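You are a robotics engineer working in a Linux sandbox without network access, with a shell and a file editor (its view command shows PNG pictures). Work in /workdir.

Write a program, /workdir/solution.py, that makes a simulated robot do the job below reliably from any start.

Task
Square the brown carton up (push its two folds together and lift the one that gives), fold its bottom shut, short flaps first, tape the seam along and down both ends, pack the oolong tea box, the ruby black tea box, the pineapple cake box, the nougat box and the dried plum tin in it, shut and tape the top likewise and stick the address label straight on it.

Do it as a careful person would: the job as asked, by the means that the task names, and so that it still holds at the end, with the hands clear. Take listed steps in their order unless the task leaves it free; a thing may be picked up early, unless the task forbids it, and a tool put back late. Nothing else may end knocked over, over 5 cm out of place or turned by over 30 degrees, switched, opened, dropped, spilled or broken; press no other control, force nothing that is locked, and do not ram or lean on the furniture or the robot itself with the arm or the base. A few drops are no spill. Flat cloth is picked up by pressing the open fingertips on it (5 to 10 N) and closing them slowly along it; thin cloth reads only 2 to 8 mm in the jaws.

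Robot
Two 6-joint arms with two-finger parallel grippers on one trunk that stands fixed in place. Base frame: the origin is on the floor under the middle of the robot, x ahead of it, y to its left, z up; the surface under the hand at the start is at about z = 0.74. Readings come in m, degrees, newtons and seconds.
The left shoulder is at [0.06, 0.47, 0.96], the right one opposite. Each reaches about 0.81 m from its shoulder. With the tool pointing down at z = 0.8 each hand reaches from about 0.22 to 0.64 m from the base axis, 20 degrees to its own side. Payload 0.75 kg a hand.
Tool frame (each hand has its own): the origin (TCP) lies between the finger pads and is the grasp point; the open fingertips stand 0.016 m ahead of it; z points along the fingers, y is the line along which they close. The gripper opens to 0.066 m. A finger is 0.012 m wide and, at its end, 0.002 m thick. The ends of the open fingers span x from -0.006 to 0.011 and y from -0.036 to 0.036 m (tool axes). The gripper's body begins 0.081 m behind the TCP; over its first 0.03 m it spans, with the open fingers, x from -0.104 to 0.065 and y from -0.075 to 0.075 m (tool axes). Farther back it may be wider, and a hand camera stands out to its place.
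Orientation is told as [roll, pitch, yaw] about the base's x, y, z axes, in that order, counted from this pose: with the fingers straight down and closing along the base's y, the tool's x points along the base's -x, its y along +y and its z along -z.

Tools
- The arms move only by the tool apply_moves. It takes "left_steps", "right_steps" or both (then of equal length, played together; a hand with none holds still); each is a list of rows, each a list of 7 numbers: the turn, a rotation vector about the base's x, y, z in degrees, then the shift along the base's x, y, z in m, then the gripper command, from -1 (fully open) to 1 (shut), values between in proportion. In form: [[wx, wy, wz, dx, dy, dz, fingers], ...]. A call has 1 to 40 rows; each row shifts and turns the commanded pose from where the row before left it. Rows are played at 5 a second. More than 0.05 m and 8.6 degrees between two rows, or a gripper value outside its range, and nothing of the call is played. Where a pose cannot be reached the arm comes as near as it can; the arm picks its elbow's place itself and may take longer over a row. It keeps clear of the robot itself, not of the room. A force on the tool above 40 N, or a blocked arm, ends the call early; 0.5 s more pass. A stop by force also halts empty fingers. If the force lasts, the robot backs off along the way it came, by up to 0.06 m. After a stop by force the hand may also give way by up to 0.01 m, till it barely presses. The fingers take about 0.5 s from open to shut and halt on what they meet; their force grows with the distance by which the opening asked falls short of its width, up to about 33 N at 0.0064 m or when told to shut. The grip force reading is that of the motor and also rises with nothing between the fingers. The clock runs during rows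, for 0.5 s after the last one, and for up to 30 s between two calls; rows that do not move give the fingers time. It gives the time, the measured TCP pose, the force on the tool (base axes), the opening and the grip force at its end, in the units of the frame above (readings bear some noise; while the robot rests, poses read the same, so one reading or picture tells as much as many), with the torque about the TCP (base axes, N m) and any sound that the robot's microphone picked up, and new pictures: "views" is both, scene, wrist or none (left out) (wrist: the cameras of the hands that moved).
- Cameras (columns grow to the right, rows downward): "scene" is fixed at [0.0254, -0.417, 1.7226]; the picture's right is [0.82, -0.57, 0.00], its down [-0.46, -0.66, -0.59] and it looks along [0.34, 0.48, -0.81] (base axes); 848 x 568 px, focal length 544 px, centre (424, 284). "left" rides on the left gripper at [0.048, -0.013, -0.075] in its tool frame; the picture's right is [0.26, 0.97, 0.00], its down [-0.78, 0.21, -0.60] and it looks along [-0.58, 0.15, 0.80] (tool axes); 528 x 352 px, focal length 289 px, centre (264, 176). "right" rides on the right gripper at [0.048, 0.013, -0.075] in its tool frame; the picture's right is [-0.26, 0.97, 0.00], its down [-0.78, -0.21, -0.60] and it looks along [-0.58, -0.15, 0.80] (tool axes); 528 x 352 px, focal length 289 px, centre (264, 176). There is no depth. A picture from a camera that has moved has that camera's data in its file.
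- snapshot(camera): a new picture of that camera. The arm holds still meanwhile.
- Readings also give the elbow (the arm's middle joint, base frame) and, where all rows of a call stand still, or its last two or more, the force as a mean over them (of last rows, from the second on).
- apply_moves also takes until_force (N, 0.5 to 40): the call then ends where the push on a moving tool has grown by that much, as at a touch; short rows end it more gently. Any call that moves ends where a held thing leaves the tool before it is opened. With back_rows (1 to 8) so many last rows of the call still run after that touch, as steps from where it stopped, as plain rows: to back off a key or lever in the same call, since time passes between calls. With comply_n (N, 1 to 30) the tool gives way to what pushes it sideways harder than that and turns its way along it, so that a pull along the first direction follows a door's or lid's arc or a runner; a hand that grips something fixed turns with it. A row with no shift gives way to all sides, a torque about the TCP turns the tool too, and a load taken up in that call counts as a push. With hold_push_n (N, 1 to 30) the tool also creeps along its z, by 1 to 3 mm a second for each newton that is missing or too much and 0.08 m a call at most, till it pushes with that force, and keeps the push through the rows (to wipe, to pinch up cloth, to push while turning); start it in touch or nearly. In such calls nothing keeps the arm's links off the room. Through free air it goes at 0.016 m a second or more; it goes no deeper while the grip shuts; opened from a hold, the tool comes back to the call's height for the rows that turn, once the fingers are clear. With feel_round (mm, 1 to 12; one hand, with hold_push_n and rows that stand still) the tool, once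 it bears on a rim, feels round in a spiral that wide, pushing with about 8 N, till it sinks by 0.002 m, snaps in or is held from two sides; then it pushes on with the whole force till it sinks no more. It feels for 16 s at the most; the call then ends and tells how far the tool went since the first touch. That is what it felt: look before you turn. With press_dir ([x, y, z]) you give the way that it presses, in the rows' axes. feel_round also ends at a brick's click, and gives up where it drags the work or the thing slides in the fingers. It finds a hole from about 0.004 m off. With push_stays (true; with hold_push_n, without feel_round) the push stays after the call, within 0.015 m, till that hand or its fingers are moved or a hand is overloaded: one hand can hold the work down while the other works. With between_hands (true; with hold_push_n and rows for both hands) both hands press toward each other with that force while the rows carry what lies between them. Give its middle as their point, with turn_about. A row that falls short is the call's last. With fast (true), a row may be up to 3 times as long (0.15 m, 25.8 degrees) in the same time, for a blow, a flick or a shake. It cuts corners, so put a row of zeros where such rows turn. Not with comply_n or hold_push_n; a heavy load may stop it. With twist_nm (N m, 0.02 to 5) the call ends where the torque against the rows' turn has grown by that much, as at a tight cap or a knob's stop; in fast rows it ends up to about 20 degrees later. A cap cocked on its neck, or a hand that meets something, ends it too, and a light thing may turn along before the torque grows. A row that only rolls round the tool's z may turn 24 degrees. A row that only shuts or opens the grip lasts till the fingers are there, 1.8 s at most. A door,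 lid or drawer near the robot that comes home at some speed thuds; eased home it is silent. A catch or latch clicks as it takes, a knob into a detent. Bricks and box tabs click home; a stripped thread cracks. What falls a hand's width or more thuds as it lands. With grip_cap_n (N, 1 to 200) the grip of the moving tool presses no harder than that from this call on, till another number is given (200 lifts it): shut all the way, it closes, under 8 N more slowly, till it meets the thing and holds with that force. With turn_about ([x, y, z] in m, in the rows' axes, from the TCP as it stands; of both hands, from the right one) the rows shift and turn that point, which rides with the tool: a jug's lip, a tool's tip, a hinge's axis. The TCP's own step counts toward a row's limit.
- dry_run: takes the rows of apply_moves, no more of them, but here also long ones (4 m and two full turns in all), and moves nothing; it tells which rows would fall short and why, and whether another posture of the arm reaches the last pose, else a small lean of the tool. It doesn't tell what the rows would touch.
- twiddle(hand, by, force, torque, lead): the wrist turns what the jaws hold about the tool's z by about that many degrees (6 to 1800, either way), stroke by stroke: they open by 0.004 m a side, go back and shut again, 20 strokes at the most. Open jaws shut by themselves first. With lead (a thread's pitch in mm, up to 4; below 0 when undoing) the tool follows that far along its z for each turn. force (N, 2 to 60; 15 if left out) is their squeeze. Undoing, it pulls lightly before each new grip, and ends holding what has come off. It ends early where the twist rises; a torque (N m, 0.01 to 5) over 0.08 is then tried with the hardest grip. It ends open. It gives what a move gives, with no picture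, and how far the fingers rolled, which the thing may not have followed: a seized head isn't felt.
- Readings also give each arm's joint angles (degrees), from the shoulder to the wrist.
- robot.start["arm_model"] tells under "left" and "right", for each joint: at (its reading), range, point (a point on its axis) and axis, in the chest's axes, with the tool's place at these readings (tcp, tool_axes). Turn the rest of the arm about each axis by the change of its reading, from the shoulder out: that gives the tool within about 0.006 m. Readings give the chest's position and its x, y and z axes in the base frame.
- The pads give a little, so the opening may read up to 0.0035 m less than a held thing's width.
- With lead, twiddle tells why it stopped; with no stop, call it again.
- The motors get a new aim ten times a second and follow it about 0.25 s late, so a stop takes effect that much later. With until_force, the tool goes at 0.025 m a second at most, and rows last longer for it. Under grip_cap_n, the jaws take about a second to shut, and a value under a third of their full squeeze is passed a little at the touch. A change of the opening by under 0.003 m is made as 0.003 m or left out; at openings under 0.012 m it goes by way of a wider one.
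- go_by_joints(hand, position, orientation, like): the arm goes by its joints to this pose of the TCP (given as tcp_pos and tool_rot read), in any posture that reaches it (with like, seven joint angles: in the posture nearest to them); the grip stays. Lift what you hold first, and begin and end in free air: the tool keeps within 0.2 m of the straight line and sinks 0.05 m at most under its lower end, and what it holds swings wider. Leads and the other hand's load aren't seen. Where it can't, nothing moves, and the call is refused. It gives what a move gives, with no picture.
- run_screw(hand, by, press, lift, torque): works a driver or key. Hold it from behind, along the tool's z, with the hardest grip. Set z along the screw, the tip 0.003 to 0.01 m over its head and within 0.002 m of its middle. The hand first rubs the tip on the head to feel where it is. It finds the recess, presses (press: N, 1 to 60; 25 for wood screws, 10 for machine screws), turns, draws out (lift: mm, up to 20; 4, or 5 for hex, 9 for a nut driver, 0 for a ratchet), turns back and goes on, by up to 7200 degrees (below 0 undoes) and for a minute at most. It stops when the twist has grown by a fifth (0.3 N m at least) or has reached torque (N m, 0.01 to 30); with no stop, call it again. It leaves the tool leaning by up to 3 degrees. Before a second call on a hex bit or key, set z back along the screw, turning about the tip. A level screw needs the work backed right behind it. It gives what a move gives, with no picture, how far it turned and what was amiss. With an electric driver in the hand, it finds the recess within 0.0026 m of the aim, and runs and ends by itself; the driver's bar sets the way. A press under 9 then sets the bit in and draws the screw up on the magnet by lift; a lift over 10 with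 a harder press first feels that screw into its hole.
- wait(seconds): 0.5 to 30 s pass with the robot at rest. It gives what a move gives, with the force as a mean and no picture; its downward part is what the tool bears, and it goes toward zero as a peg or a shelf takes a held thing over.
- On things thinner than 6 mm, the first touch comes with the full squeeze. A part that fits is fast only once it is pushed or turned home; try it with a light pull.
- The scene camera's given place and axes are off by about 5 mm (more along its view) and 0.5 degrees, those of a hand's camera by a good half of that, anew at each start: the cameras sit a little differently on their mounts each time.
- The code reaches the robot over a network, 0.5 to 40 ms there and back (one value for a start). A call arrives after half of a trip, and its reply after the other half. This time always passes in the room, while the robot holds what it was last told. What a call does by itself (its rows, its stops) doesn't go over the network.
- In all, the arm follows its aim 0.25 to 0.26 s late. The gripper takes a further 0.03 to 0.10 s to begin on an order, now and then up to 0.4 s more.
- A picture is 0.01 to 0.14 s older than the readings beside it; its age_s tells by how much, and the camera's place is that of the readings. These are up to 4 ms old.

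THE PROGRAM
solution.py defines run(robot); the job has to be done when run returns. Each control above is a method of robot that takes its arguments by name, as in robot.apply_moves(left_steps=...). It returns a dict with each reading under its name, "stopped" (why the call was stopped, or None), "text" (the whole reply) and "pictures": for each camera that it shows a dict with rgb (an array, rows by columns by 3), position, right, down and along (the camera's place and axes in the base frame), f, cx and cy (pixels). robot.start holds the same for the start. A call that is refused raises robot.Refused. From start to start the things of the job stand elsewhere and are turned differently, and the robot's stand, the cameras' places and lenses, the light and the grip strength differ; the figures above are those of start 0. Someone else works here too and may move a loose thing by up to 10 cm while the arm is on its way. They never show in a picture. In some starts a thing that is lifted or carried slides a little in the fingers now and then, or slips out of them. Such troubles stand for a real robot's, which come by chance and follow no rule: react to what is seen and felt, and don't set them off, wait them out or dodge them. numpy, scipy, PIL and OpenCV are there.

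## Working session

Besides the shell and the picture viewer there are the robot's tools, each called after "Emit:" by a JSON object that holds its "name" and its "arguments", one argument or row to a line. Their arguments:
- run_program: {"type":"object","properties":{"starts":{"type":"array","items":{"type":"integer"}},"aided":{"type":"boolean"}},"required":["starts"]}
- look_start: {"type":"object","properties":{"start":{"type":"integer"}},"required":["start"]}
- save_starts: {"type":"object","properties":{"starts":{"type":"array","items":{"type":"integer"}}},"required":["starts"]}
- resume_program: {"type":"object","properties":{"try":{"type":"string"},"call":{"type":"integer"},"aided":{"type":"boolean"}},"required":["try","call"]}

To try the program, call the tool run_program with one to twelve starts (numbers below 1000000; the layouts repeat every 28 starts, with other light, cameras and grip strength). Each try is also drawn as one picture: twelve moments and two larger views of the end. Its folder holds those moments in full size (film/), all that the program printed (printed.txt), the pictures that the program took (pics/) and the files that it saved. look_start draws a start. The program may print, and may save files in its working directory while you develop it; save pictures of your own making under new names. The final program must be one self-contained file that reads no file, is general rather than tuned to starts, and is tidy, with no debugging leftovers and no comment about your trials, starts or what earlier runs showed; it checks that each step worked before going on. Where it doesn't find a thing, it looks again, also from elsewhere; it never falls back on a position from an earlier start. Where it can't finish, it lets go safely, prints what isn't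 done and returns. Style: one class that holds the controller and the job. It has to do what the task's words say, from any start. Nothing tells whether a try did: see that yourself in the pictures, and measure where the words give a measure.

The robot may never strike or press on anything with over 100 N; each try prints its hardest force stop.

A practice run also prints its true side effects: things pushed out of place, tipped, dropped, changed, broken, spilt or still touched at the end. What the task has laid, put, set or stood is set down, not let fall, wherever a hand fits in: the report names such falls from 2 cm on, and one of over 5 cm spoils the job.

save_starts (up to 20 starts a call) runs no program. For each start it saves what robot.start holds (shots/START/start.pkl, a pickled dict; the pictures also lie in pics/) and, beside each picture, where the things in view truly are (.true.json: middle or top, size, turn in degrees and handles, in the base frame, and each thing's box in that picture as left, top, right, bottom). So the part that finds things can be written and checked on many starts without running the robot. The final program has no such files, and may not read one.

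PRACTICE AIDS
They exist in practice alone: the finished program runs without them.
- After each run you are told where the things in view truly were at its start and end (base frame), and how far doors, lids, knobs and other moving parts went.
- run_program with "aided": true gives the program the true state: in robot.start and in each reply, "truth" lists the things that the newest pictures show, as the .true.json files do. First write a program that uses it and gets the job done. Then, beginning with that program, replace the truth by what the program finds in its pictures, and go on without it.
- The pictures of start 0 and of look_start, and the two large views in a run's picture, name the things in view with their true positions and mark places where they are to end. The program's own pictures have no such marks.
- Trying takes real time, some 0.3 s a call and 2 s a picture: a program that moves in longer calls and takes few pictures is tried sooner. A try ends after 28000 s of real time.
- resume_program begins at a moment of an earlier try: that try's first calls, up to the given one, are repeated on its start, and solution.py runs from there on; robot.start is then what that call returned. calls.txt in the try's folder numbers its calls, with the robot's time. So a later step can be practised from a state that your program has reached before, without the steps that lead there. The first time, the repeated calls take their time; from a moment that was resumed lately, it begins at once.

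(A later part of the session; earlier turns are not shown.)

```bash
cd /workdir; cat src/e_fold.py
```

```text
    # ------------------------------------------------------------------ the job: folding the flaps

    def holding(self, x=0.0, height=0.0, azimuth=-90):
        """The left hand's pose with a fingertip on each long flap."""
        return self.box @ tip((x, 0.06, self.top() + height), bearing(azimuth, 28), -Z)

    def wedging(self, x=0.0, y=0.0, z=0.0):
        """The left hand's pose, or so far from it, with a fingertip on the right short flap and a finger's back on the left one."""
        return self.box @ shift(0.04 + x, y - 0.017, self.top() - 0.032 + z) @ turn(Y, -12) @ tip((0, 0, 0), bearing(-90, 65), -X)

    def fold_short_flaps(self):
        """Folds both short flaps in at once. The left hand stays on them."""
        def short(hand, inward, height, lean):
            point = (0, SIDE[hand] * (HALF_LENGTH - inward), self.top() + height)
            return self.box @ tip(point, bearing(-90 * SIDE[hand], 90 - lean), -X)

        sweep = [(-0.085, 0.114, 45), (-0.085, 0.014, 45), (-0.045, 0.026, 45), (-0.01, 0.046, 30), (0.03, 0.046, 22),
                 (0.04, 0.019, 22), (0.04, -0.018, 22), (0.036, -0.046, 22)]
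        paths = {hand: [short(hand, *stop) for stop in sweep] for hand in HANDS}
        self.opening.update(left=0, right=0)
        self.travel(**paths)
        self.move(**{hand: paths[hand][1] for hand in HANDS})
        self.settle(*HANDS)
        self.move(**{hand: paths[hand][2:] for hand in HANDS}, speed=0.06, dwell=5)
        self.move([short("left", 0.04, -0.006, 22), short("left", 0.04, 0.054, 15)],
                  [short("right", 0.04, -0.018, 30), short("right", 0.04, -0.018, 48)])
        self.opening["left"] = OPEN
        self.move(left=self.wedging(y=0.015, z=0.075))
        self.move(left=[self.wedging(y=0.015, z=0.03), self.wedging()], speed=0.05)
        self.move(right=[short("right", 0, 0.024, 50), short("right", -0.04, 0.064, 50)])

    def bending(self, hand, angle, out=0.0, down=0.0):
        """The pose that pinches a long flap from its end: the back one for the left hand, the front one for the right."""
        side = SIDE[hand]
        hinge = self.box @ shift(x=side * (HALF_WIDTH + CARD / 2), z=self.top() - 0.0025 - down) @ turn(Y, -side * angle)
        return hinge @ tool((0, side * (0.096 + out), 0.056), bearing(-90 * side, 17), side * Z)

    def bend_flap(self, hand, start, end):
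        """Takes a long flap between the open fingers, raises it if it is spread, pinches it and bends it in."""
        upright = self.bending(hand, max(start, 0))
        path = [pose(self.bending(hand, start, out)[:3, 3], upright[:3, :3]) for out in (0.06, 0)] + [upright]
        path += [self.bending(hand, angle, down=0.003) for angle in np.linspace(max(start, 0), end, 9)]
        self.opening[hand] = 0.045 if start > -15 else OPEN
        self.travel(**{hand: path + [self.bending(hand, 76)]})
        self.move(**{hand: path[1:3]}, speed=0.07)
        self.jaws(**{hand: 0}, grip_cap_n=200)
        if not 0.0008 < self.width(hand) < 0.012:
            raise Trouble("the fingers missed a long flap")
        self.move(**{hand: path[3:]}, speed=0.05, dwell=3)

    def fold_long_flaps(self):
        """Bends the long flaps in with a pinch, as the light carton would slide off a push. The left hand stays on them."""
        def pushing(angle, y=0.0):
            x, z = HALF_WIDTH + CARD - OPEN / 2 - 0.058 * sin(angle), 0.004 + 0.058 * cos(angle)
            return self.box @ shift(y=y) @ inverse(self.box) @ self.holding(x, z, -98)

        bent = 76 if self.legs else 63
        self.bend_flap("right", self.flaps[0], 36)
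        self.move(left=[self.wedging(0.015, 0.005, 0.03), self.wedging(0.01, 0.04, 0.12), self.wedging(0.01, 0.16, 0.12)])
        self.move(right=[self.bending("right", angle, down=0.003) for angle in (52, bent)], speed=0.05)
        self.bend_flap("left", self.flaps[2], 78)
        self.move(left=[self.bending("left", angle) for angle in (58, 38)], speed=0.06)
        self.jaws(left=0.04)
        self.move(left=self.bending("left", 30, 0.06))
        self.opening["left"] = OPEN
        self.move(left=[pushing(-5, 0.09), pushing(-5)])
        self.move(left=[*map(pushing, (15, 32, 48)), self.holding(0, 0.032), self.holding(0, 0.005 + 0.045 * cos(bent))], speed=0.05)
        self.jaws(right=0.008)
        self.move(right=self.bending("right", bent + 2, 0.07), speed=0.06)
        self.move(self.holding(0, -0.008), shift(0, -0.03, 0.08) @ self.bending("right", 45, 0.07), speed=0.08)
        self.flaps, self.covered = np.full(4, 90.0), np.zeros(3, bool)
        views = next(self.looks(vec(*self.box[:2, 3], self.top() - 0.03), ["right"]))
        self.see_carton([views])
        if self.gaping(views[0]):
            raise Trouble("the flaps did not fold shut")

    def fold(self):
        if self.load["right"]:
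            self.put_gun_back()
        if self.bent:
            self.see_carton(loose=40)
            self.spread_flaps()
        self.bent = True
        self.fold_short_flaps()
        self.fold_long_flaps()

    def gaping(self, view):
        """Whether the view shows a gap in the middle of the carton's shut face."""
        patch = block(np.linspace(-0.045, 0.045, 45), np.linspace(-0.035, 0.02, 12), (self.top(),))
        light = np.log(sample(np.float32(view["rgb"]), project(view, apply(self.box, patch))[0][None])[0] + 10)
        return (np.abs(light - np.median(light, 0)).max(1) > 0.4).mean() > 0.11

    # ------------------------------------------------------------------ the job: taping

    def in_hand(self, swivel=None, play=None):
        """The gun's pose in the right hand. It swivels between the pads, and tilts by the jaws' play."""
        swivel, play = self.swivel if swivel is None else swivel, self.droop if play is None else play
        return turn(Y, -swivel - 90) @ turn(Z, play) @ pose(-GRIP - self.slid)

    def see_gun_in_hand(self):
        """Shows the gun to the cameras, beside the carton, and finds how it sits in the fingers."""
        def shape(p):
            return gun(self.where("right") @ turn(Y, -p[0] - 90) @ turn(Z, p[1]) @ pose(-GRIP - p[2:]))

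        def looks():
            for y, slope in ((-0.21, 45), (-0.19, 35), (-0.23, 55)):
                self.move(right=self.rolling(y, 0.06, slope), dwell=2)
                yield [self.view(camera) for camera in (*HANDS, "scene")]

        if self.width("right") < 0.012:
            self.load["right"] = None
            raise Trouble("the tape gun has slipped out")
        found = self.locate("tape gun in the hand", looks(), ["maroon", "amber"], shape,
                            (self.swivel, self.droop, -0.021, 0.002, 0), (6, 1, 0.004, 0.003, 0.006), within=2, least=0.28)
        self.swivel, self.droop, self.slid = found[0], found[1], found[2:]

    def leaning(self, rest, bank, swivel, height=0.0):
        """The right hand's pose while the gun is raised from its resting pose about its nose; bank 90 is flat."""
        return shift(z=height) @ rest @ turn_about(NOSE, Y, 90 - bank) @ inverse(self.in_hand(swivel))

    def take_gun(self):
        """Grips the lying gun's handle and lets the gun swivel under its weight until it hangs ahead of the fingers."""
        if self.load["right"]:
            self.put_gun_back()
        self.slid, self.droop, rest = 0.011 * Z, 0.0, self.gun_home
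        rest = self.see_gun(self.looks(apply(rest, (-0.16, 0.04, 0)), ["right"], 0.33), rest)
        self.opening["right"] = 0.046
        self.travel(right=[self.leaning(rest, 90, 90, 0.1), self.leaning(rest, 32, -3)])
        rest = self.approach(rest, lambda T: dict(right=self.leaning(T, 90, 90, 0.06)), self.see_gun)
        self.descend("right", self.leaning(rest, 90, 90), 0.012)
        self.jaws(right=0, grip_cap_n=200)
        if not 0.012 < self.width("right") < 0.028:
            raise Trouble("the fingers missed the tape gun")
        if not self.gun_used:
            self.gun_home, self.gun_used = rest, True
        self.load["right"], self.swivel = "tape gun", -3
        self.move(right=[self.leaning(rest, bank, 1.6 * bank - 54) for bank in (75, 60, 45, 32)], speed=0.08)
        self.move(right=self.leaning(rest, 32, -3, 0.12))
        hanging, tilt = self.aim("right"), 24
        self.swivel, self.droop, self.slid = -28, -0.8, -0.021 * X
        for _ in range(3):
            self.move(right=hanging @ turn(Y, -tilt), spin=20)
            self.see_gun_in_hand()
            if self.swivel < -27.5:
                break
            tilt, self.swivel = tilt + self.swivel + 31, -31

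    def put_gun_back(self):
        if self.tacked and self.box[1, 3] < self.folding_place()[1, 3] - 0.04:
            self.move(right=self.rolling(-0.21, 0.08, 45))
            self.drag(vec(0, 0.05, self.top()), self.folding_place())
        self.slid[2] = 0.011
        self.move(right=self.leaning(self.gun_home, 15, self.swivel, 0.08))
        self.move(right=[self.leaning(self.gun_home, 15 + 75 * k, self.swivel + (80 - self.swivel) * k, 0.002)
                         for k in np.linspace(0, 1, 6)], speed=0.07)
        self.jaws(right=0.04)
        self.load["right"] = None
        self.move(right=shift(z=0.1) @ self.aim("right"), speed=0.08)

    def rolling(self, y, height, slope, play=None, box=None):
        """The right hand's pose with the roller's axis there over the seam, and the gun's nose sloping down to the left."""
        axes = np.column_stack([bearing(90, slope), bearing(90, slope - 90), X])
        return ((self.box if box is None else box) @ pose((0, y, self.top() + height), axes)
                @ inverse(self.in_hand(play=play)))

    def roll(self, *stops, speed=0.04):
        """Takes the roller through these stops, and steers it back over the seam at each. The arm flexes with the slope."""
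        for stop in stops:
            self.move(right=self.rolling(*stop, box=self.box @ shift(x=self.steer)), speed=speed, spin=12)
            off = (inverse(self.box) @ self.where("right") @ self.in_hand())[0, 3] - self.aside - FLEX * (stop[2] - 45)
            self.steer = np.clip(self.steer - 0.7 * off, self.aside - 0.02, self.aside + 0.02)

    def hover(self, *stops):
        """Takes the roller through free air, and lines it up at the last stop."""
        self.steer, self.heard = self.aside + FLEX * (stops[-1][2] - 45), []
        self.move(right=[self.rolling(*stop, box=self.box @ shift(x=self.steer)) for stop in stops])
        self.settle("right", at=self.in_hand()[:3, 3], within=0.003)

    def behind(self, gap, height=-0.05, box=None):
        """The left hand's pose with both open fingertips at the carton's left end."""
        return (self.box if box is None else box) @ tip((0, END + gap, self.top() + height), bearing(-90, 35), -Z)

    def steadying(self, height):
        return self.box @ tip((-0.048, 0.06, self.top() + height), bearing(-35, 35), -Z) @ turn(Z, 45) @ shift(y=0.011)

    def slid_to(self, y):
        return placed(self.box[0, 3], y, 0)

    def tape_right_end(self, place, aside):
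        """Slides the carton to place between the left hand and the roller, rolls down its right end and cuts."""
        self.opening["left"], self.aside = OPEN, aside - 0.006
        self.travel(left=[self.behind(0.04, 0.04), self.behind(0.025), self.behind(0, box=place)])
        self.move(left=self.behind(0.025))
        self.move(left=self.behind(0), speed=0.04)
        self.roll((-END - 0.02, -0.026, 27, -4), (-SIDING, -0.024, 27, -PLAY), speed=0.02)
        self.box, self.droop = place, -PLAY
        self.move(self.behind(0), self.rolling(-SIDING, -0.024, 27, -PLAY, place @ shift(x=self.steer)), speed=0.05)
        self.roll(*[(-SIDING, height, 27, -PLAY) for height in (-0.002, -0.025, -0.05)], speed=0.02)
        slope = easiest("right", (58, 52, 46), lambda s: [self.rolling(-SIDING, -0.05, s, -PLAY)], self.plan["right"])
        self.roll((-SIDING - 0.002, -0.05, slope, -PLAY), (-END - 0.03, -0.04, 42, -PLAY))
        self.move([self.behind(0.025), self.behind(0.04, 0.06)],
                  [self.rolling(-END - 0.04, -0.02, 40), self.rolling(-0.21, 0.06, 45)], speed=0.08)

    def tack(self):
        """Tapes from the middle to the right end while the left hand holds the flaps shut. The tape rips as it goes down."""
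        for self.aside in (-0.003, -0.012, 0.006, -0.02, 0.014):
            self.hover((0, 0.04, 48))
            self.roll((0.005, DECK, 48, PLAY), (-0.025, DECK, 44, PLAY), (-0.07, DECK + 0.003, 32, PLAY))
            if self.heard.count("rip") > 1:
                self.tacked = True
                self.roll((-END - 0.014, DECK + 0.005, 27, PLAY), (-END - 0.034, -0.024, 27, -3), speed=0.02)
                self.move(left=self.holding(0, 0.04))
                self.tape_right_end(self.box, self.aside)
                return
            self.move(right=[self.rolling(-0.09, 0.035, 36), self.rolling(-0.21, 0.06, 45)], speed=0.06)
            self.see_gun_in_hand()
        raise Trouble("the tape does not take on the seam")

    def push_box(self):
        """Pushes the shut carton to the right, until the gun reaches its left end."""
        place = easiest("right", [self.slid_to(y) for y in np.arange(-0.04, -0.17, -0.005)], lambda box: [
            self.rolling(END, -0.042, 78, PLAY, box), self.rolling(END + 0.04, 0.05, 45, box=box)])
        if place[1, 3] < self.box[1, 3] - 0.01:
            self.opening["left"] = OPEN
            self.travel(left=[self.behind(0.04, 0.06), self.behind(0.004, box=place)])
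            self.move(self.behind(0.025), self.rolling(-0.21, 0.06, 45, box=place))
            self.move(left=[self.behind(0.006), self.behind(0.004, box=place)], speed=0.05)
            self.box = place
            self.move(left=[self.behind(0.025), self.behind(0.04, 0.06)])
            self.see_carton(self.looks(vec(*place[:2, 3], self.top() - 0.03), ["left"]), 6)

    def strip(self, aside, until):
        """Tapes up the left end, unless that is covered, and along the seam until this place."""
        self.see_gun_in_hand()
        self.opening["left"], self.aside = 0.02, aside - 0.002
        self.travel(left=[self.steadying(0.05), self.steadying(0)])
        self.move(left=self.steadying(-0.013), speed=0.03)
        if self.covered[0]:
            self.hover((0, 0.06, 45), (END - 0.006, 0.04, 46))
            self.roll((END - 0.004, DECK, 46, PLAY), (0.08, DECK, 46, PLAY))
        else:
            self.hover((0, 0.06, 45), (END + 0.04, 0.05, 45), (END + 0.04, 0, 50), (END + 0.038, -0.042, 70))
            self.aside = aside - 0.005
            self.roll((SIDING, -0.042, 78, PLAY), (SIDING, -0.005, 70, PLAY), (SIDING + 0.004, 0.007, 60, PLAY),
                      (END - 0.008, DECK + 0.007, 50, PLAY), (0.08, DECK, 47, PLAY), speed=0.02)
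        self.aside, self.droop = aside, -2
        self.roll(*[(y, DECK, 43 + 50 * y, PLAY) for y in np.linspace(0.08, until, 4)[1:]])
        self.move(right=[self.rolling(until - 0.005, 0.04, 42), self.rolling(-0.21, 0.06, 45)], speed=0.08)
        self.move(left=self.steadying(0.05))

    def taped(self, views):
        """Where along the left end, the seam and the right end the views show tape."""
        down, along = np.arange(0.006, 0.037, 0.005), np.linspace(-0.104, 0.104, 27)
        found = []
        for normal, line in ((Y, END * Y - down[:, None] * Z), (Z, along[:, None] * Y), (-Y, -END * Y - down[:, None] * Z)):
            points = apply(self.box @ shift(z=self.top()), line[:, None] + vec(-0.012, 0.012, -0.045, 0.045)[:, None] * X)
            found.append(np.zeros(len(line), bool))
            for view in views:
                if unit(view["pose"][:3, 3] - points[0, 0]) @ self.box[:3, :3] @ normal > 0.15:
                    rgb = sample(cv2.GaussianBlur(np.float32(view["rgb"]), (0, 0), 1), project(view, points)[0]) + 1
                    warmth = np.log(rgb[..., 0] / rgb[..., 2])
                    found[-1] |= (warmth[:, :2].min(1) - warmth[:, 2:].max(1) > 0.055) & (warmth[:, 2:].max(1) > 0.25)
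        return found

    def inspect_tape(self, hands):
        """Whether these hands' cameras see tape on the left end, the seam and the right end."""
        views = next(self.looks(apply(self.box, self.top() * Z), hands, 0.38))
        self.see_carton([views], 6)
        self.travel(**{hand: [self.watching(hand, apply(self.box, (0, SIDE[hand] * END, self.top() - 0.02)), 0.27, 38)]
                       for hand in hands})
        return np.array([found.mean() for found in self.taped(views + [self.view(hand) for hand in hands])]) > (0.8, 0.92, 0.8)

    def close(self):
        """Folds the flaps shut and tapes them. Takes up where an earlier go left off."""
        if self.tacked:
            self.see_carton(self.looks(apply(self.box, (self.top() - 0.03) * Z), ["left"]), 6)
        else:
            self.fold()
        self.attempt(self.take_gun, ["right"])
        if not self.tacked:
            self.tack()
        for again, aside in enumerate((-0.003, -0.003, -0.01, 0.004)):
            if not self.covered[:2].all():
                self.push_box()
                self.strip(aside, 0.06 if self.covered[1] else -END + 0.006 if again else -0.03)
                self.covered |= self.inspect_tape(["left"])
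        self.aside = -0.003
        self.hover((-0.21, 0.06, 45), (-END - 0.04, 0.02, 32), (-END - 0.036, -0.024, 27))
        self.tape_right_end(self.slid_to(self.folding_place()[1, 3]), -0.003)
        self.put_gun_back()
        self.covered = self.inspect_tape(HANDS)
        if not self.covered.all():
            raise Doubt("the tape is not seen to cover the seam and both ends")
```

```bash
cd /workdir; cat src/f_pack.py
```

```text
    # ------------------------------------------------------------------ the job: packing

    @staticmethod
    def clamping(hand, middle, angle, gap):
        """The pose with one fingertip at an end of the carton, which is turned by the angle about its long axis."""
        side = SIDE[hand]
        T = turn(Z, 42 * side) @ tip((0, 0, 0), -side * Y, Z)
        return middle @ turn(Y, 46 + 0.91 * angle) @ shift(y=side * (END + gap)) @ pose(0.012 * T[:3, 1] * np.sign(T[1, 1] * side)) @ T

    def quarter_turn(self, before, after, place):
        """Turns the carton between two fingertips, which are so high above the table before and after."""
        step = difference(self.box, place)
        stops = [(self.box @ shift(z=TABLE + before), 0, gap) for gap in (0.02, -0.01)]
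        stops += [(advanced(self.box, step * angle / 90) @ shift(z=TABLE + 0.155), angle, -0.01) for angle in range(0, 91, 10)]
        stops += [(place @ shift(z=TABLE + after - 0.002), 90, gap) for gap in (-0.01, 0.02)]
        paths = {hand: [self.clamping(hand, *stop) for stop in stops] for hand in HANDS}
        if self.opening["left"] == self.opening["right"] == 0.02:
            self.move(**{hand: [self.clamping(hand, self.box @ shift(z=TABLE + 0.11), angle, 0.025) for angle in range(90, -1, -15)]
                         for hand in HANDS})
        else:
            self.opening.update(left=0.02, right=0.02)
            self.travel(**{hand: [self.clamping(hand, stops[2][0] @ shift(z=0.035), 0, 0.04), *paths[hand]] for hand in HANDS})
        self.move(**{hand: paths[hand][0] for hand in HANDS})
        self.settle(*HANDS)
        self.move(**{hand: paths[hand][1] for hand in HANDS}, speed=0.03)
        self.move(**{hand: paths[hand][2:-1] for hand in HANDS}, speed=0.06, spin=25)
        self.move(**{hand: paths[hand][-1] for hand in HANDS}, speed=0.05)
        self.box = place

    def turn_over(self):
        place = self.packing_place()
        self.quarter_turn(0.108, 0.0785, self.box)
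        self.quarter_turn(0.0785, 0.0705, place)
        self.move(**{hand: self.clamping(hand, place @ shift(z=TABLE + 0.23), 90, 0.04) for hand in HANDS})
        self.legs = self.bent = self.tacked = False
        self.flaps = np.zeros(4)
        self.see_carton(loose=20)

    def spread_flaps(self):
        """Bends the top flaps outward, out of the hand's way."""
        sweep = [(0.03, 0.12), (0.03, 0.058), (-0.02, 0.05), (-0.045, 0.025), (-0.052, -0.012), (-0.055, 0.04), (-0.055, 0.12)]
        for across, half, opening, pitch in ((Y, HALF_LENGTH, OPEN, 62), (X, HALF_WIDTH, 0, 45)):
            paths = {hand: [self.box @ tip(SIDE[hand] * (half - inward) * across + (self.top() + height) * Z,
                                           bearing(-90 * SIDE[hand], pitch), -Z) for inward, height in sweep] for hand in HANDS}
            self.opening.update(left=opening, right=opening)
            self.travel(**paths)
            self.move(**{hand: paths[hand][1:5] for hand in HANDS}, speed=0.06, dwell=8)
            self.move(**{hand: paths[hand][5:] for hand in HANDS})
        self.move(**{hand: shift(y=0.15 * SIDE[hand]) @ self.aim(hand) for hand in HANDS})
        self.flaps = np.full(4, -55.0)
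        self.see_carton(loose=20)

    def packing_place(self):
        return placed(max(0.362, self.edge + 0.085), np.clip(0.3 * self.lane + 0.013, self.lane - 0.07, self.lane + 0.065), 0)

    def see_goods(self, name, looks, guess, spread, least=0.1, sure=0.45):
        """The pose of the thing's foot, and its size as it stands. It is looked for upright first,
        and in further views while its edges agree less than `sure`."""
        colour, (length, width, height), _ = GOODS[name]
        found = []
        for more, views in enumerate(looks):
            views = [dict(view, pose=inverse(guess) @ view["pose"]) for view in views]
            for size in [(length, width, height), (length, height, width), (width, height, length)][:3 if more else 1]:
                place, tint, edges = match(views, colour, size, spread)
                if tint > least and edges > 0.45 and tint + edges > 0.58 + least:
                    found.append((edges, guess @ placed(*place[:2], wrap(place[2], 180) * (size[0] != size[1]), place[3]), size))
                    if edges > sure:
                        return found[-1][1:]
        if not found:
            raise Trouble(f"the {name} is not to be seen")
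        return max(found, key=lambda sighting: sighting[0])[1:]

    def pick(self, name, foot, size):
        """Lifts the thing by its long sides, and notes the hand's pose in the thing's frame."""
        y = GOODS[name][2][1]
        leans = (min(17, 7 + 340 * abs(y)), *((12, 7) if y > 0.02 else (22, 27)))
        self.held = held = easiest("left", [shift(z=size[2] - 0.006) @ turn(Y, -lean) @ DOWN for lean in leans], lambda T: [
            self.setting(name, *stop) @ T for stop in ((0, 0.14), (0.8, 0.046), (1, 0))], ample=4 if y > 0 else 12)

        def path(foot):
            return [foot @ held @ shift(z=-0.13), foot @ held, shift(z=CARRY) @ foot @ held, self.setting(name, 0, CARRY) @ held]

        def go_over(foot):
            yaws = (0, -35, 35, -70, 70) if size[0] == size[1] else (0, 180)
            foot = easiest("left", [foot @ turn(Z, yaw) for yaw in yaws], path)
            self.travel(left=path(foot))
            return foot

        def see(looks, guess):
            foot = self.see_goods(name, looks, guess, (0.11, 0.11, 90))[0]
            if np.abs(difference(guess, foot) / (20, 20, 20, 0.03, 0.03, 0.03)).max() < 1:
                return foot
            self.move(left=guess @ held @ shift(z=-0.13))
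            return go_over(foot)

        self.opening["left"] = OPEN
        foot = self.approach(go_over(foot), lambda T: dict(left=T @ held @ shift(0.035, 0, -0.065)), see)
        foot[2, 3] = (foot[2, 3] + BOARD) / 2
        self.move(left=foot @ held @ shift(z=-0.04))
        self.settle("left")
        self.descend("left", foot @ held, 0.01)
        self.jaws(left=0, grip_cap_n=16)
        if abs(self.width("left") - size[1]) > 0.007:
            raise Trouble(f"the fingers missed the {name}")
        self.load["left"], self.origin["left"] = name, foot @ held
        self.move(left=shift(z=CARRY) @ foot @ held)

    def setting(self, name, part, height, aside=0.0):
        """The thing's pose on this part of the way from the carton's middle to its place, tilted so that the hand clears the walls."""
        _, size, (x, y) = GOODS[name]
        along = np.interp(part, (0.4, 0.8), (np.clip(y, -0.035, 0.052), y + aside)) + max(0, height - 0.14)
        tilt = turn_about((-size[1] / 2 * np.sign(x), 0, 0), Y, np.interp(height, (0.02, 0.12), (-17 * np.sign(x), -17 * (x > 0))))
        return self.box @ shift(part * x, along, BOARD + height) @ tilt @ turn(Z, 90 - 100 * height if y > 0.02 else -90)

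    def set_down(self, name):
        self.move(left=self.setting(name, 0, CARRY) @ self.held, spin=35)
        self.move(left=self.setting(name, 0, 0.14) @ self.held)
        self.settle("left")
        view, held = self.view("right"), self.held
        self.see_carton(itertools.chain([[view, self.view("scene")]], self.watching_carton()), 4)
        with contextlib.suppress(Trouble):
            foot = self.see_goods(name, [[view]], self.where("left") @ inverse(held), (0.015, 0.015, 6), 0)[0]
            held = inverse(foot) @ self.where("left")
        self.move(left=self.setting(name, 0, 0.14) @ held)
        self.move(left=self.setting(name, 0.4, 0.07) @ held, speed=0.08)
        for aside in (0, 0.008, -0.008):
            self.move(left=[self.setting(name, *stop, aside) @ held for stop in ((0.8, 0.046), (1, 0.022))], speed=0.06)
            if self.lag("left")[2] < 0.009:
                self.move(left=self.setting(name, 1, 0, aside) @ held, speed=0.06)
            if self.lag("left")[2] < 0.009:
                break
        kept = self.width("left") > 0.025
        self.jaws(left=self.width("left") + 0.009)
        self.load["left"] = None
        self.move(left=[self.setting(name, *stop) @ held for stop in ((1, 0.022), (0.4, 0.07), (0, 0.14), (0, CARRY))], speed=0.08)
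        if not kept:
            raise Trouble(f"the {name} has slipped out")

    def watching_carton(self):
        return self.looks(apply(self.box, (self.top() - 0.02) * Z), ["right"])

    def find_goods(self, name):
        """Looks for the thing on its board, and else round the carton."""
        for around in (self.stock, vec(*self.box[:2, 3], BOARD)):
            with contextlib.suppress(Trouble):
                return self.see_goods(name, self.looks(around, ["left"]), pose(around), (0.22, 0.22, 90), sure=0.58)
        raise Doubt(f"the {name} is not to be seen")

    def pack(self, name):
        self.see_carton(self.watching_carton(), 4)
        if not self.load["left"]:
            foot, size = self.find_goods(name)
            if np.all(np.abs((inverse(self.box) @ foot)[:2, 3]) < (HALF_WIDTH, HALF_LENGTH)):
                return
            self.pick(name, foot, size)
        self.set_down(name)

    # ------------------------------------------------------------------ the job: labelling

    def see_label(self, looks, guess, spread=(0.04, 0.04, 10)):
        return placed(*self.locate("label", looks, ["white"], lambda p: label(placed(*p)),
                                   (*guess[:2, 3], yaw_of(guess), guess[2, 3]), (*spread, 0.003), within=0.004, least=0.38))

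    @staticmethod
    def peeling(sheet, slant, stops, pitch=18):
        """The right hand's poses that pinch the label's near end, each so far back, up and ahead."""
        return [sheet @ tool((ahead - 0.048, 0.018, height), bearing(-40, pitch), -bearing(50, 0)) @ turn(Y, slant) @ shift(z=-0.011 - back)
                for back, height, ahead in stops]

    def taking(self, sheet, slant, pitch):
        return self.peeling(sheet, slant, ((0.032, 0.08, 0), (0.032, 0, 0), (0, 0, 0), (0, 0.06, 0), (0, 0.13, 0)), pitch)

    def laying(self, sheet, slant):
        return self.peeling(sheet, slant, ((0, 0.12, 0.012), (0, 0.07, 0.012), (0, 0.04, 0.008), (0, 0.025, 0.003), (0, 0.012, 0),
                                           (0, 0.005, 0), (0.015, 0.008, 0), (0.04, 0.012, 0), (0.06, 0.1, 0)))

    def label_places(self):
        return [self.box @ placed(x, 0, 92, self.top()) for x in (-0.024, -0.012, 0)]

    def take_label(self):
        """Pinches the label's end that juts out over the feeder, at a slant that suits the whole way to the carton."""
        def way(slant):
            return self.taking(sheet, slant, pitch) + self.laying(self.label_places()[-1], slant)

        def clear_of_gun(slant):
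            handle = apply(self.gun_home, np.linspace((-0.29, 0.032, 0), (0, 0.032, 0), 30))
            rail = np.concatenate([apply(T, block((-0.022, 0, 0.022), (-0.075, 0.075), (-0.075, -0.1))) for T in way(slant)[1:3]])
            return np.linalg.norm(handle[:, None] - rail, axis=2).min() > 0.026

        def looks():
            for views in self.looks(self.feeder[:3, 3], ["right"], 0.33):
                from_above[:] = [view for view in views if view["camera"] == "right"]
                yield views

        from_above = []
        sheet = self.see_label(looks(), self.feeder, (0.08, 0.08, 25))
        for pitch in (18, 26, 34):
            self.slant = easiest("right", [*filter(clear_of_gun, (0, -8, 8, -16, 16, -24, 24, -32, 32))] or [-32], way)
            if clear_of_gun(self.slant) and best_posture("right", way(self.slant))[1] > 3:
                break
        self.opening["right"] = 0.03
        self.travel(right=way(self.slant))
        self.feeder = self.approach(sheet, lambda T: dict(right=self.taking(T, self.slant, pitch)[1]),
                                    lambda near, T: self.see_label([from_above + near[0]], T))
        path = self.taking(self.feeder, self.slant, pitch)
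        self.move(right=path[2], speed=0.03)
        self.settle("right")
        self.jaws(right=0, grip_cap_n=200)
        if self.width("right") > 0.0018:
            raise Trouble("the fingers caught the label's feeder")
        self.load["right"], self.origin["right"] = "label", path[2]
        self.move(right=path[3], speed=0.03)
        self.move(right=path[4])

    def label_is_on_feeder(self):
        with contextlib.suppress(Trouble):
            return abs(self.see_label([[self.view("scene")]], self.feeder)[1, 3] - self.feeder[1, 3]) < 0.05
        return False

    def stick_label(self):
        """Lays the label on the carton from its drooping end on. The left hand holds that end while the right one slips off."""
        def pressing(x, height):
            return sheet @ tip((x, 0, height), bearing(180, 55), -Z)

        self.see_carton(self.looks(apply(self.box, self.top() * Z), ["left"]), 4)
        sheet = easiest("right", self.label_places(), lambda T: self.laying(T, self.slant), self.plan["right"])
        self.opening["left"], path = 0, self.laying(sheet, self.slant)
        self.travel(left=[pressing(0.1, 0.1), pressing(0.035, 0)])
        self.move(right=path[0])
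        self.refresh("right")
        if self.label_is_on_feeder():
            self.load["right"] = None
            raise Trouble("the fingers missed the label")
        self.move(right=path[1], speed=0.05)
        self.settle("right")
        self.move(right=path[2:6], speed=0.03)
        self.move(left=[pressing(0.035, 0.04), pressing(0.035, -0.005)], speed=0.04, dwell=3)
        self.jaws(right=0.012)
        self.load["right"], self.label_place = None, sheet
        self.move(right=path[6:8], speed=0.02)
        self.move(pressing(0.04, 0.04), path[8])

    def rub_label(self):
        """Strokes the label down with trailing fingers while the left hand holds the carton."""
        stroke = [self.label_place @ tip((x, 0, height), bearing(0, 50), -Z)
                  for x, height in ((0.047, 0.025), (0.047, -0.005), (-0.056, -0.005), (-0.056, 0.025))]
        self.opening.update(left=OPEN, right=0)
        self.travel([self.behind(-0.012, 0.05), self.behind(-0.02, 0)], [shift(z=0.08) @ stroke[-1], *stroke])
        self.move(left=self.behind(-0.02, -0.009), speed=0.04)
        for self.opening["right"] in (0, 0.028, 0.056):
            self.move(right=stroke, speed=0.06)
        self.move(self.behind(0, 0.07), shift(z=0.08) @ stroke[-1])

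    def label(self):
        if self.label_place is None:
            if not self.load["right"]:
                self.take_label()
            self.stick_label()
        self.rub_label()
        views = next(self.looks(self.label_place[:3, 3]))
        self.see_carton(itertools.chain([views], self.looks(self.label_place[:3, 3])), 4)
        found = inverse(self.box) @ self.see_label(itertools.chain([views], self.looks(self.label_place[:3, 3])), self.label_place)
        if abs(yaw_of(found) - 90) > 8 or abs(found[0, 3]) > HALF_WIDTH - 0.034:
            raise Doubt("the label sits askew")
```

```bash
cd /workdir; cat src/b_wfit.py; cat dev/run.py
```

```text
def hsv_of(view):
    smooth = cv2.GaussianBlur(np.float32(view["rgb"]) / 255, (0, 0), 0.6)
    return cv2.split(cv2.cvtColor(smooth, cv2.COLOR_RGB2HSV))


def evidence(view, colours):
    """Per pixel: 1 for one of these colours, -1 for another, 0 where the dark robot may be in the way."""
    h, s, v = hsv_of(view)
    result = np.float32((v < 0.12) | (v < 0.42) & (s < 0.25)) - 1
    for name in colours:
        h0, h1, s0, s1, v0, v1 = COLOURS[name]
        result[((h - h0) % 360 <= h1 - h0) & (s >= s0) & (s <= s1) & (v >= v0) & (v <= v1)] = 1
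    if colours[0] in ("white", "table"):
        result[result == 0] = -0.6
    return result


def balance(views):
    """The gains that take the cast and the exposure out of a camera's pictures."""
    table = np.concatenate([view["rgb"][evidence(view, ["table"]) > 0] for view in views])
    return TABLE_COLOUR / np.median(table, 0) if len(table) > 5000 else np.ones(3)


def balanced(rgb, gains):
    return np.uint8(np.clip(rgb * gains, 0, 255 * min(gains.min(), 1)))


def outlines(view, parts):
    """Pixels of the convex parts' corners, and for each part the corners that make its outline."""
    pixels = np.float32(project(view, np.concatenate(parts))[0].clip(-3000, 3000))
    ends = np.cumsum([len(part) for part in parts])
    return pixels, [end - len(part) + cv2.convexHull(pixels[end - len(part):end], returnPoints=False)[:, 0]
                    for part, end in zip(parts, ends)]


def silhouette(view, parts, shrink=1):
    pixels, hulls = outlines(view, parts)
    mask = np.zeros(np.array(view["rgb"].shape[:2]) // shrink, np.uint8)
    for hull in hulls:
        cv2.fillConvexPoly(mask, np.int32(((pixels[hull] + 0.5) / shrink - 0.5) * 16), 1, cv2.LINE_8, 4)
    return mask


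def sample(image, pixels):
    return cv2.remap(image, np.float32(pixels), None, cv2.INTER_LINEAR, borderValue=0)


def edge_misses(view, image, shapes, reach):
    """How far out the seen edge lies along the outline of shapes[0] (nan: none there), and how far out
    each further shape moves that outline. Hidden stretches are left out."""
    pixels, hulls = outlines(view, shapes[0])
    a, b = np.concatenate(hulls), np.concatenate([np.roll(hull, -1) for hull in hulls])
    counts = np.int32(np.linalg.norm(pixels[b] - pixels[a], axis=1).clip(0, 600) / 4 + 0.5)
    t = np.concatenate([(np.arange(n) + 0.5) / max(n, 1) for n in counts])[:, None]
    a, b = np.repeat(a, counts), np.repeat(b, counts)
    if not len(a):
        return np.zeros(0), np.zeros((0, len(shapes) - 1))
    at, out = pixels[a] * (1 - t) + pixels[b] * t, unit(pixels[b] - pixels[a])[:, ::-1] * (1, -1)
    steps = np.arange(-reach - 2.5, reach + 2.6, 0.5)
    lines = at[:, None] + steps[:, None] * out[:, None]
    profile, model = sample(image, lines), sample(np.float32(silhouette(view, shapes[0])), lines)
    free = np.where(steps > 0, np.cumsum((model > 0.5) & (steps > 1.7), 1) == 0, True)
    rise = np.cumsum(profile * free, 1)
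    step = 2 * rise[:, 5:-5] - rise[:, :-10] - rise[:, 10:]
    best = (step + 0.1 * rise[:, 5:-5] - 0.02 * np.abs(steps[5:-5])).argmax(1)
    n = np.arange(len(best))
    miss = steps[5 + best] + 0.25 * (rise[n, best + 10] - rise[n, best] + 1)
    miss[step[n, best] < 5.5] = np.nan
    middle = len(steps) // 2
    keep = free[:, middle + 5] & ((np.abs(profile[:, [middle - 5, middle + 5]]).min(1) > 0.5) | np.isfinite(miss))
    moved = np.array([project(view, np.concatenate(shape))[0] - pixels for shape in shapes[1:]])
    return miss[keep], ((moved[:, a] * (1 - t) + moved[:, b] * t) * out).sum(2).T[keep]


def fit(views, colours, shape, guess, spread, search=True):
    """The values, about guess +- spread, with which the convex parts shape(values) best cover these colours.
    Also returns the share of the outline that lies on an edge, and the values' uncertainty."""
    guess, spread = np.array(guess, float), np.array(spread, float)
    images = [evidence(view, colours) for view in views]
    z = np.zeros(len(guess))
    if search:
        small = [cv2.resize(image, None, fx=0.25, fy=0.25, interpolation=cv2.INTER_AREA) for image in images]
        random, width = np.random.default_rng(0), np.full(len(z), 0.6)

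        def cover(candidate):
            parts = shape(guess + spread * candidate)
            return sum((image + 0.5 * (image < 0) * -image)[silhouette(view, parts, 4) > 0].sum()
                       * (np.linalg.norm(parts[0][0] - view["pose"][:3, 3]) / view["f"])
                       for view, image in zip(views, small))

        best = z[None]
        for n in (400, 150, 100, 100):
            best = np.r_[best, best[random.integers(len(best), size=n)] + width * random.normal(size=(n, len(z)))]
            best = best.clip(-1.3, 1.3)
            best = best[np.argsort([-cover(candidate) for candidate in best])[:6]]
            width = width * 0.45
        z = best[0]
    for reach in (14, 14, 10, 10, 7, 5, 4, 3, 3):
        shapes = [shape(guess + spread * (z + 0.01 * step)) for step in np.eye(len(z) + 1, len(z), -1)]
        miss, moves = map(np.concatenate, zip(*(edge_misses(*pair, shapes, reach) for pair in zip(views, images))))
        found = np.isfinite(miss)
        miss, moves = miss[found], moves[found] * 100
        step = np.zeros(len(z))
        for scale in (reach / 2, reach / 3, reach / 4):
            weight = 0.2 / scale / (1 + ((miss - moves @ step) / scale) ** 2) ** 2
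            covariance = np.linalg.inv(moves.T * weight @ moves + np.eye(len(z)))
            step = covariance @ (moves.T * weight @ miss - z)
        z = z + step
    share = (np.abs(miss - moves @ step) < 1.5).sum() / (len(found) + 10)
    return guess + spread * z, share, spread * np.sqrt(np.diag(covariance))


def rim(length, width):
    """Points round a box's or, where length and width are the same, a tin's outline, and the way out at each."""
    if length == width:
        out = np.array([bearing(a, 0) for a in range(0, 360, 9)])
        return out * length / 2, out
    out = np.repeat([X, Y, -X, -Y], 10, 0)
    return (out + np.tile(np.linspace(-0.9, 0.9, 10), 4)[:, None] * np.cross(Z, out)) * (length / 2, width / 2, 0), out


def match(views, colour, size, spread):
    """The x, y, turn and z, within the spread, of the foot of a printed box or tin: where its colour lies and its
    edges fall on the pictures' edges. A view counts as far as neither robot nor carton hides the thing, and one
    view tells no z. Also returns how well colour and edges agree."""
    outline, out = rim(*size[:2])
    top, random = size[2] * Z, np.random.default_rng(0)
    images = [(np.float32(own), np.float32(own | (evidence(view, ["card"]) < 0)), np.log(np.float32(view["rgb"]) + 40))
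              for view in views for own in [evidence(view, [colour]) > 0]]

    def seen(view, image, places, points, border=cv2.BORDER_REPLICATE):
        flat = places[:, :1] + 1j * places[:, 1:2] + np.exp(1j * np.radians(places[:, 2:3])) * (points[:, 0] + 1j * points[:, 1])
        pixels = project(view, np.dstack([flat.real, flat.imag, places[:, 3:] + points[:, 2]]))[0]
        return cv2.remap(image, np.float32(pixels), None, cv2.INTER_LINEAR, borderMode=border)

    def scores(view, own, clear, light, places, step):
        eye = apply(inverse(placed(*places[0])), view["pose"][:3, 3])
        facing, gap = ((eye - outline) * out).sum(1) > 0, max(step, 1.1 * np.linalg.norm(eye) / view["f"])
        inside = np.r_[0.85 * outline + top, 0.5 * outline[::2] + top, outline[facing] + top / 2]
        around = outline + 0.008 * out + ~facing[:, None] * top
        line, way = np.r_[outline + top, outline[facing]], gap * np.r_[out, out[facing]]
        inner, outer = (seen(view, light, places, line + side * way) for side in (-1, 1))
        lit = np.minimum(inner.max(2), outer.max(2)) > np.log(80)
        return (seen(view, own, places, inside).mean(1) - seen(view, own, places, around).mean(1),
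                np.where(lit, np.tanh(np.linalg.norm(inner - outer, axis=2) / 0.45), 0.3).mean(1),
                np.clip(2 * seen(view, clear, places, inside[::3], cv2.BORDER_CONSTANT).mean(1) - 0.4, 0.02, 1))

    best, witnesses = np.zeros((1, 4)), 0
    for count, width, step, weight in ((8000, (*spread, 0), 0.004, 0.7), (4000, (0.018, 0.018, 20, 0), 0.0025, 1),
                                       (2000, (0.004, 0.004, 5, 0.005), 0.0015, 2), (800, (0.0015, 0.0015, 1.5, 0.002), 0.001, 2)):
        steps = width * random.uniform(-1, 1, (count, 4)) * (1, 1, 1, witnesses > 1.4)
        places = np.r_[best, best[random.integers(len(best), size=count)] + steps]
        tint, edges, sight = np.swapaxes([scores(view, *image, places, step) for view, image in zip(views, images)], 0, 1)
        tint, edges = np.average(tint, 0, sight), np.average(edges, 0, sight)
        order = np.argsort(-tint - weight * edges)
        best, witnesses = places[order[:count // 200]], sight[:, order[0]].sum()
    return best[0], tint[order[0]], edges[order[0]]


# ---------------------------------------------------------------------- the things' shapes


def block(xs, ys, zs):
    return np.array(list(itertools.product(xs, ys, zs)), float)


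def drum(x, y, radius, zs):
    return np.array([(x + radius * cos(a), y + radius * sin(a), z) for a in range(0, 360, 20) for z in zs])


def placed(x, y, yaw, z=0.0):
    return shift(x, y, z) @ turn(Z, yaw)


def corners(skew):
    """The carton's inner corners about its middle: the ends of the front, left, back and right wall."""
    x, y = HALF_WIDTH * sin(skew), HALF_WIDTH * cos(skew)
    return vec((-x, y - HALF_LENGTH, 0), (-x, y + HALF_LENGTH, 0), (x, HALF_LENGTH - y, 0), (x, -HALF_LENGTH - y, 0))


def carton(skew, upper, legs):
    """The standing carton about its foot. upper: its upper flaps' angles; legs: it stands on its lower flaps."""
    ring, top = corners(skew), (LEG if legs else 0.0) + WALL
    parts = []
    for a, b, angle in zip(ring, np.roll(ring, -1, 0), upper):
        along = unit(b - a)
        out = vec(-along[1], along[0], 0)
        up, face = cos(angle) * Z - sin(angle) * out, cos(angle) * out + sin(angle) * Z
        parts.append(np.array([end + CARD * t * out + z * Z for end in (a, b) for t in (0, 1) for z in (0, top)]))
        parts.append(np.array([end + top * Z + CARD / 2 * out + r * up + CARD * t * face
                               for end in (a + 0.002 * along, b - 0.002 * along) for t in (-0.5, 0.5) for r in (0, FLAP)]))
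    return parts


def lying(x, y, yaw, skew):
    """The frame of the carton's foot while it lies on its front wall, whose middle is at x, y."""
    return placed(x, y, yaw) @ shift(LEG + WALL / 2, -HALF_WIDTH * cos(skew),
                                     TABLE + CARD + HALF_WIDTH * sin(skew)) @ turn(Y, -90)


def moved(T, parts):
    return [apply(T, part) for part in parts]


def gun(T, roll=True):
    """The tape gun's red handle, and its amber roll or only that roll's red hub.
    Its frame: on the roller, x toward the nose, y toward the roll."""
    disc = drum(-0.1025, 0.0602, 0.0535, (-0.024, 0.024)) if roll else drum(-0.1025, 0.0602, 0.037, (0.024,))
    handle = [block((a - 0.29, -0.1633), (0.022 + b, 0.0426 - b), (c - 0.0143, 0.0143 - c)) for a, b, c in 0.003 * (1 - np.eye(3))]
    return moved(T, [np.concatenate(handle), disc])


def label(T):
    return moved(T, [block((-0.057, 0.057), (-0.038, 0.038), (0,))])


"""dev harness around the final-style Job"""
import sys,os,pickle,time,glob,traceback
sys.path.insert(0,'/workdir/dev')
import built
from dev import *
built.print=lambda *a:log('#',*a)
_fit=built.fit;_match=built.match
class Rig(Dev):
    def __init__(s,robot,state=None):
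        super().__init__(robot,state);s.quiet=False;built.fit=s.fit;built.match=s.match;s.nf=0
    def fit(s,views,colours,shape,guess,spread,*a,**k):
        t=time.time();p,q,sd=_fit(views,colours,shape,guess,spread,*a,**k);s.nf+=1
        U=np.where(np.array(spread)<.3,1000,1)*np.ones(len(p));U[4:]=np.where(np.array(spread)[4:]<.09,1000,1)
        log(f'   fit{s.nf} {colours[0]} n{len(views)} {I(p*U)} q{q:.2f} sd{I(sd*U)}')
        pickle.dump(dict(views=views if len(views)<15 else views[-9:],colours=colours,parts=shape(p),start=shape(np.array(guess,float)),p=p,guess=guess,spread=spread,truth=s.truth,by=sys._getframe(2).f_code.co_name),open(f'fit{s.nf:03d}.pkl','wb'))
        if s.truth: s.tell()
        return p,q,sd
    def locate(s,name,looks,colours,shape,guess,spread,*a,**k):
        if FAKE:
            next(iter(looks));return np.array(s.robot.answer(s,name,guess),float)
        return super().locate(name,looks,colours,shape,guess,spread,*a,**k)
    def see_goods(s,name,looks,guess,spread,*a,**k):
        if FAKE:
            next(iter(looks))
            if spread[0]<.2: return guess.copy(),GOODS[name][1]
            p=s.robot.answer(s,name,guess);return placed(*p[:2],p[2]*('tin' not in name),BOARD),GOODS[name][1]
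        s.frame=guess;T,size=super().see_goods(name,looks,guess,spread,*a,**k)
        log('     ->',I(apply(T,(0,0,size[2]/2))*1000),round(yaw_of(T)),'guess',I(apply(guess,(0,0,size[2]/2))*1000));return T,size
    def match(s,views,colour,size,spread):
        p,c,q=_match(views,colour,size,spread);s.nf+=1
        log(f'   fit{s.nf} {colour} n{len(views)} {I(vec(*size)*1000)} {I(p*(1000,1000,1,1000))} c{c:.2f} q{q:.2f}');l,w,h=size
        pickle.dump(dict(views=views,colours=[colour],parts=moved(placed(*p),[drum(0,0,l/2,(0,h)) if l==w else block((-l/2,l/2),(-w/2,w/2),(0,h))]),p=p,truth=s.truth,frame=s.frame),open(f'fit{s.nf:03d}.pkl','wb'))
        if s.truth: s.tell()
        return p,c,q
    def view(s,camera):
        if FAKE: return dict(camera=camera)
        return super().view(camera)
    def see_gun_in_hand(s):
        super().see_gun_in_hand()
        if not FAKE and s.truth: s.gin=s.in_hand();log('   in hand',I(s.gin[:3,3]*1000));s.armed=1;s.B=s.box;s.see()
    def taped(s,views):
        if FAKE:
            s.nt=getattr(s,'nt',0)+1
            return np.array(((1,0,0),(1,1,0),(1,1,1))[min(s.nt-1,2) if 'TP' in os.environ else 2])[:,None]
        r=super().taped(views);log('   taped',*[''.join('.#'[int(x)] for x in a) for a in r]);s.nt=getattr(s,'nt',0)+1
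        pickle.dump(dict(views=views,box=s.box,legs=s.legs),open(f'taped{s.nt}.pkl','wb'));return r
    def gaping(s,view):
        if FAKE: return False
        r=super().gaping(view);log('   gaping',r);return r
    def put_gun_back(s):
        s.armed=0;super().put_gun_back()
    def tell(s):
        c=s.call;s.call=lambda *a,**k:None
        try: s.see()
        finally: del s.call
    def move(s,*a,**k):
        fr=sys._getframe(1)
        try: super().move(*a,**k)
        finally:
            if s.verbose and not FAKE and fr.f_code.co_name!='travel':
                s.st(f'{fr.f_code.co_name}',[h for h in HANDS if k.get(h) is not None])
                if s.verbose>1: s.B=getattr(s,'box',None);s.see(pic=s.verbose>2)
    def swing(s,h,q):
        if FAKE: s.robot.notes.append(f'swing {h[0]} {sys._getframe(2).f_code.co_name}')
        elif s.verbose: log('  swing',h,I(q))
        super().swing(h,q)
NAMES='ready opened stood square closed turned spread oolong ruby pineapple nougat dried closed2 labelled'.split()
def _fold(s):
    if s.__dict__.pop('skipfold',0): return
    Job.fold(s);s.skipfold=1;s.save('folded' if s.legs else 'folded2');del s.skipfold
Rig.fold=_fold
def _withdraw(s,hands=HANDS):
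    e=sys.exc_info()[1]
    if e: log('#   line',[x.lineno for x in traceback.extract_tb(e.__traceback__) if 'built' in x.filename])
    if not FAKE: s.see(pic=True)
    Job.withdraw(s,hands)
Rig.withdraw=_withdraw
def drive(robot,verbose=1,until=None,hook=None):
    """resumes after the last saved step"""
    b=None;done=-1
    if robot.start['time_s']>1:
        f=find(robot);b=Rig(robot,f);name=f.split('/st_')[1];done=NAMES.index({'folded':'square','folded2':'dried'}.get(name,name))
    b=b or Rig(robot)
    if hook: hook(b)
    for k,(n,f) in enumerate(zip(NAMES,b.steps().values())):
        if k<=done: continue
        b.verbose=verbose.get(n,1) if isinstance(verbose,dict) else verbose
        try: b.attempt(f)
        except Exception as e:
            log('FAILED',n,repr(e)[:300],'line',[x.lineno for x in traceback.extract_tb(e.__traceback__) if 'built' in x.filename]);b.see(pic=True)
            if not isinstance(e,Doubt): return b
            b.let_go()
        if b.truth and not FAKE: b.see()
        b.save(n)
        if n==until: break
    return b
```

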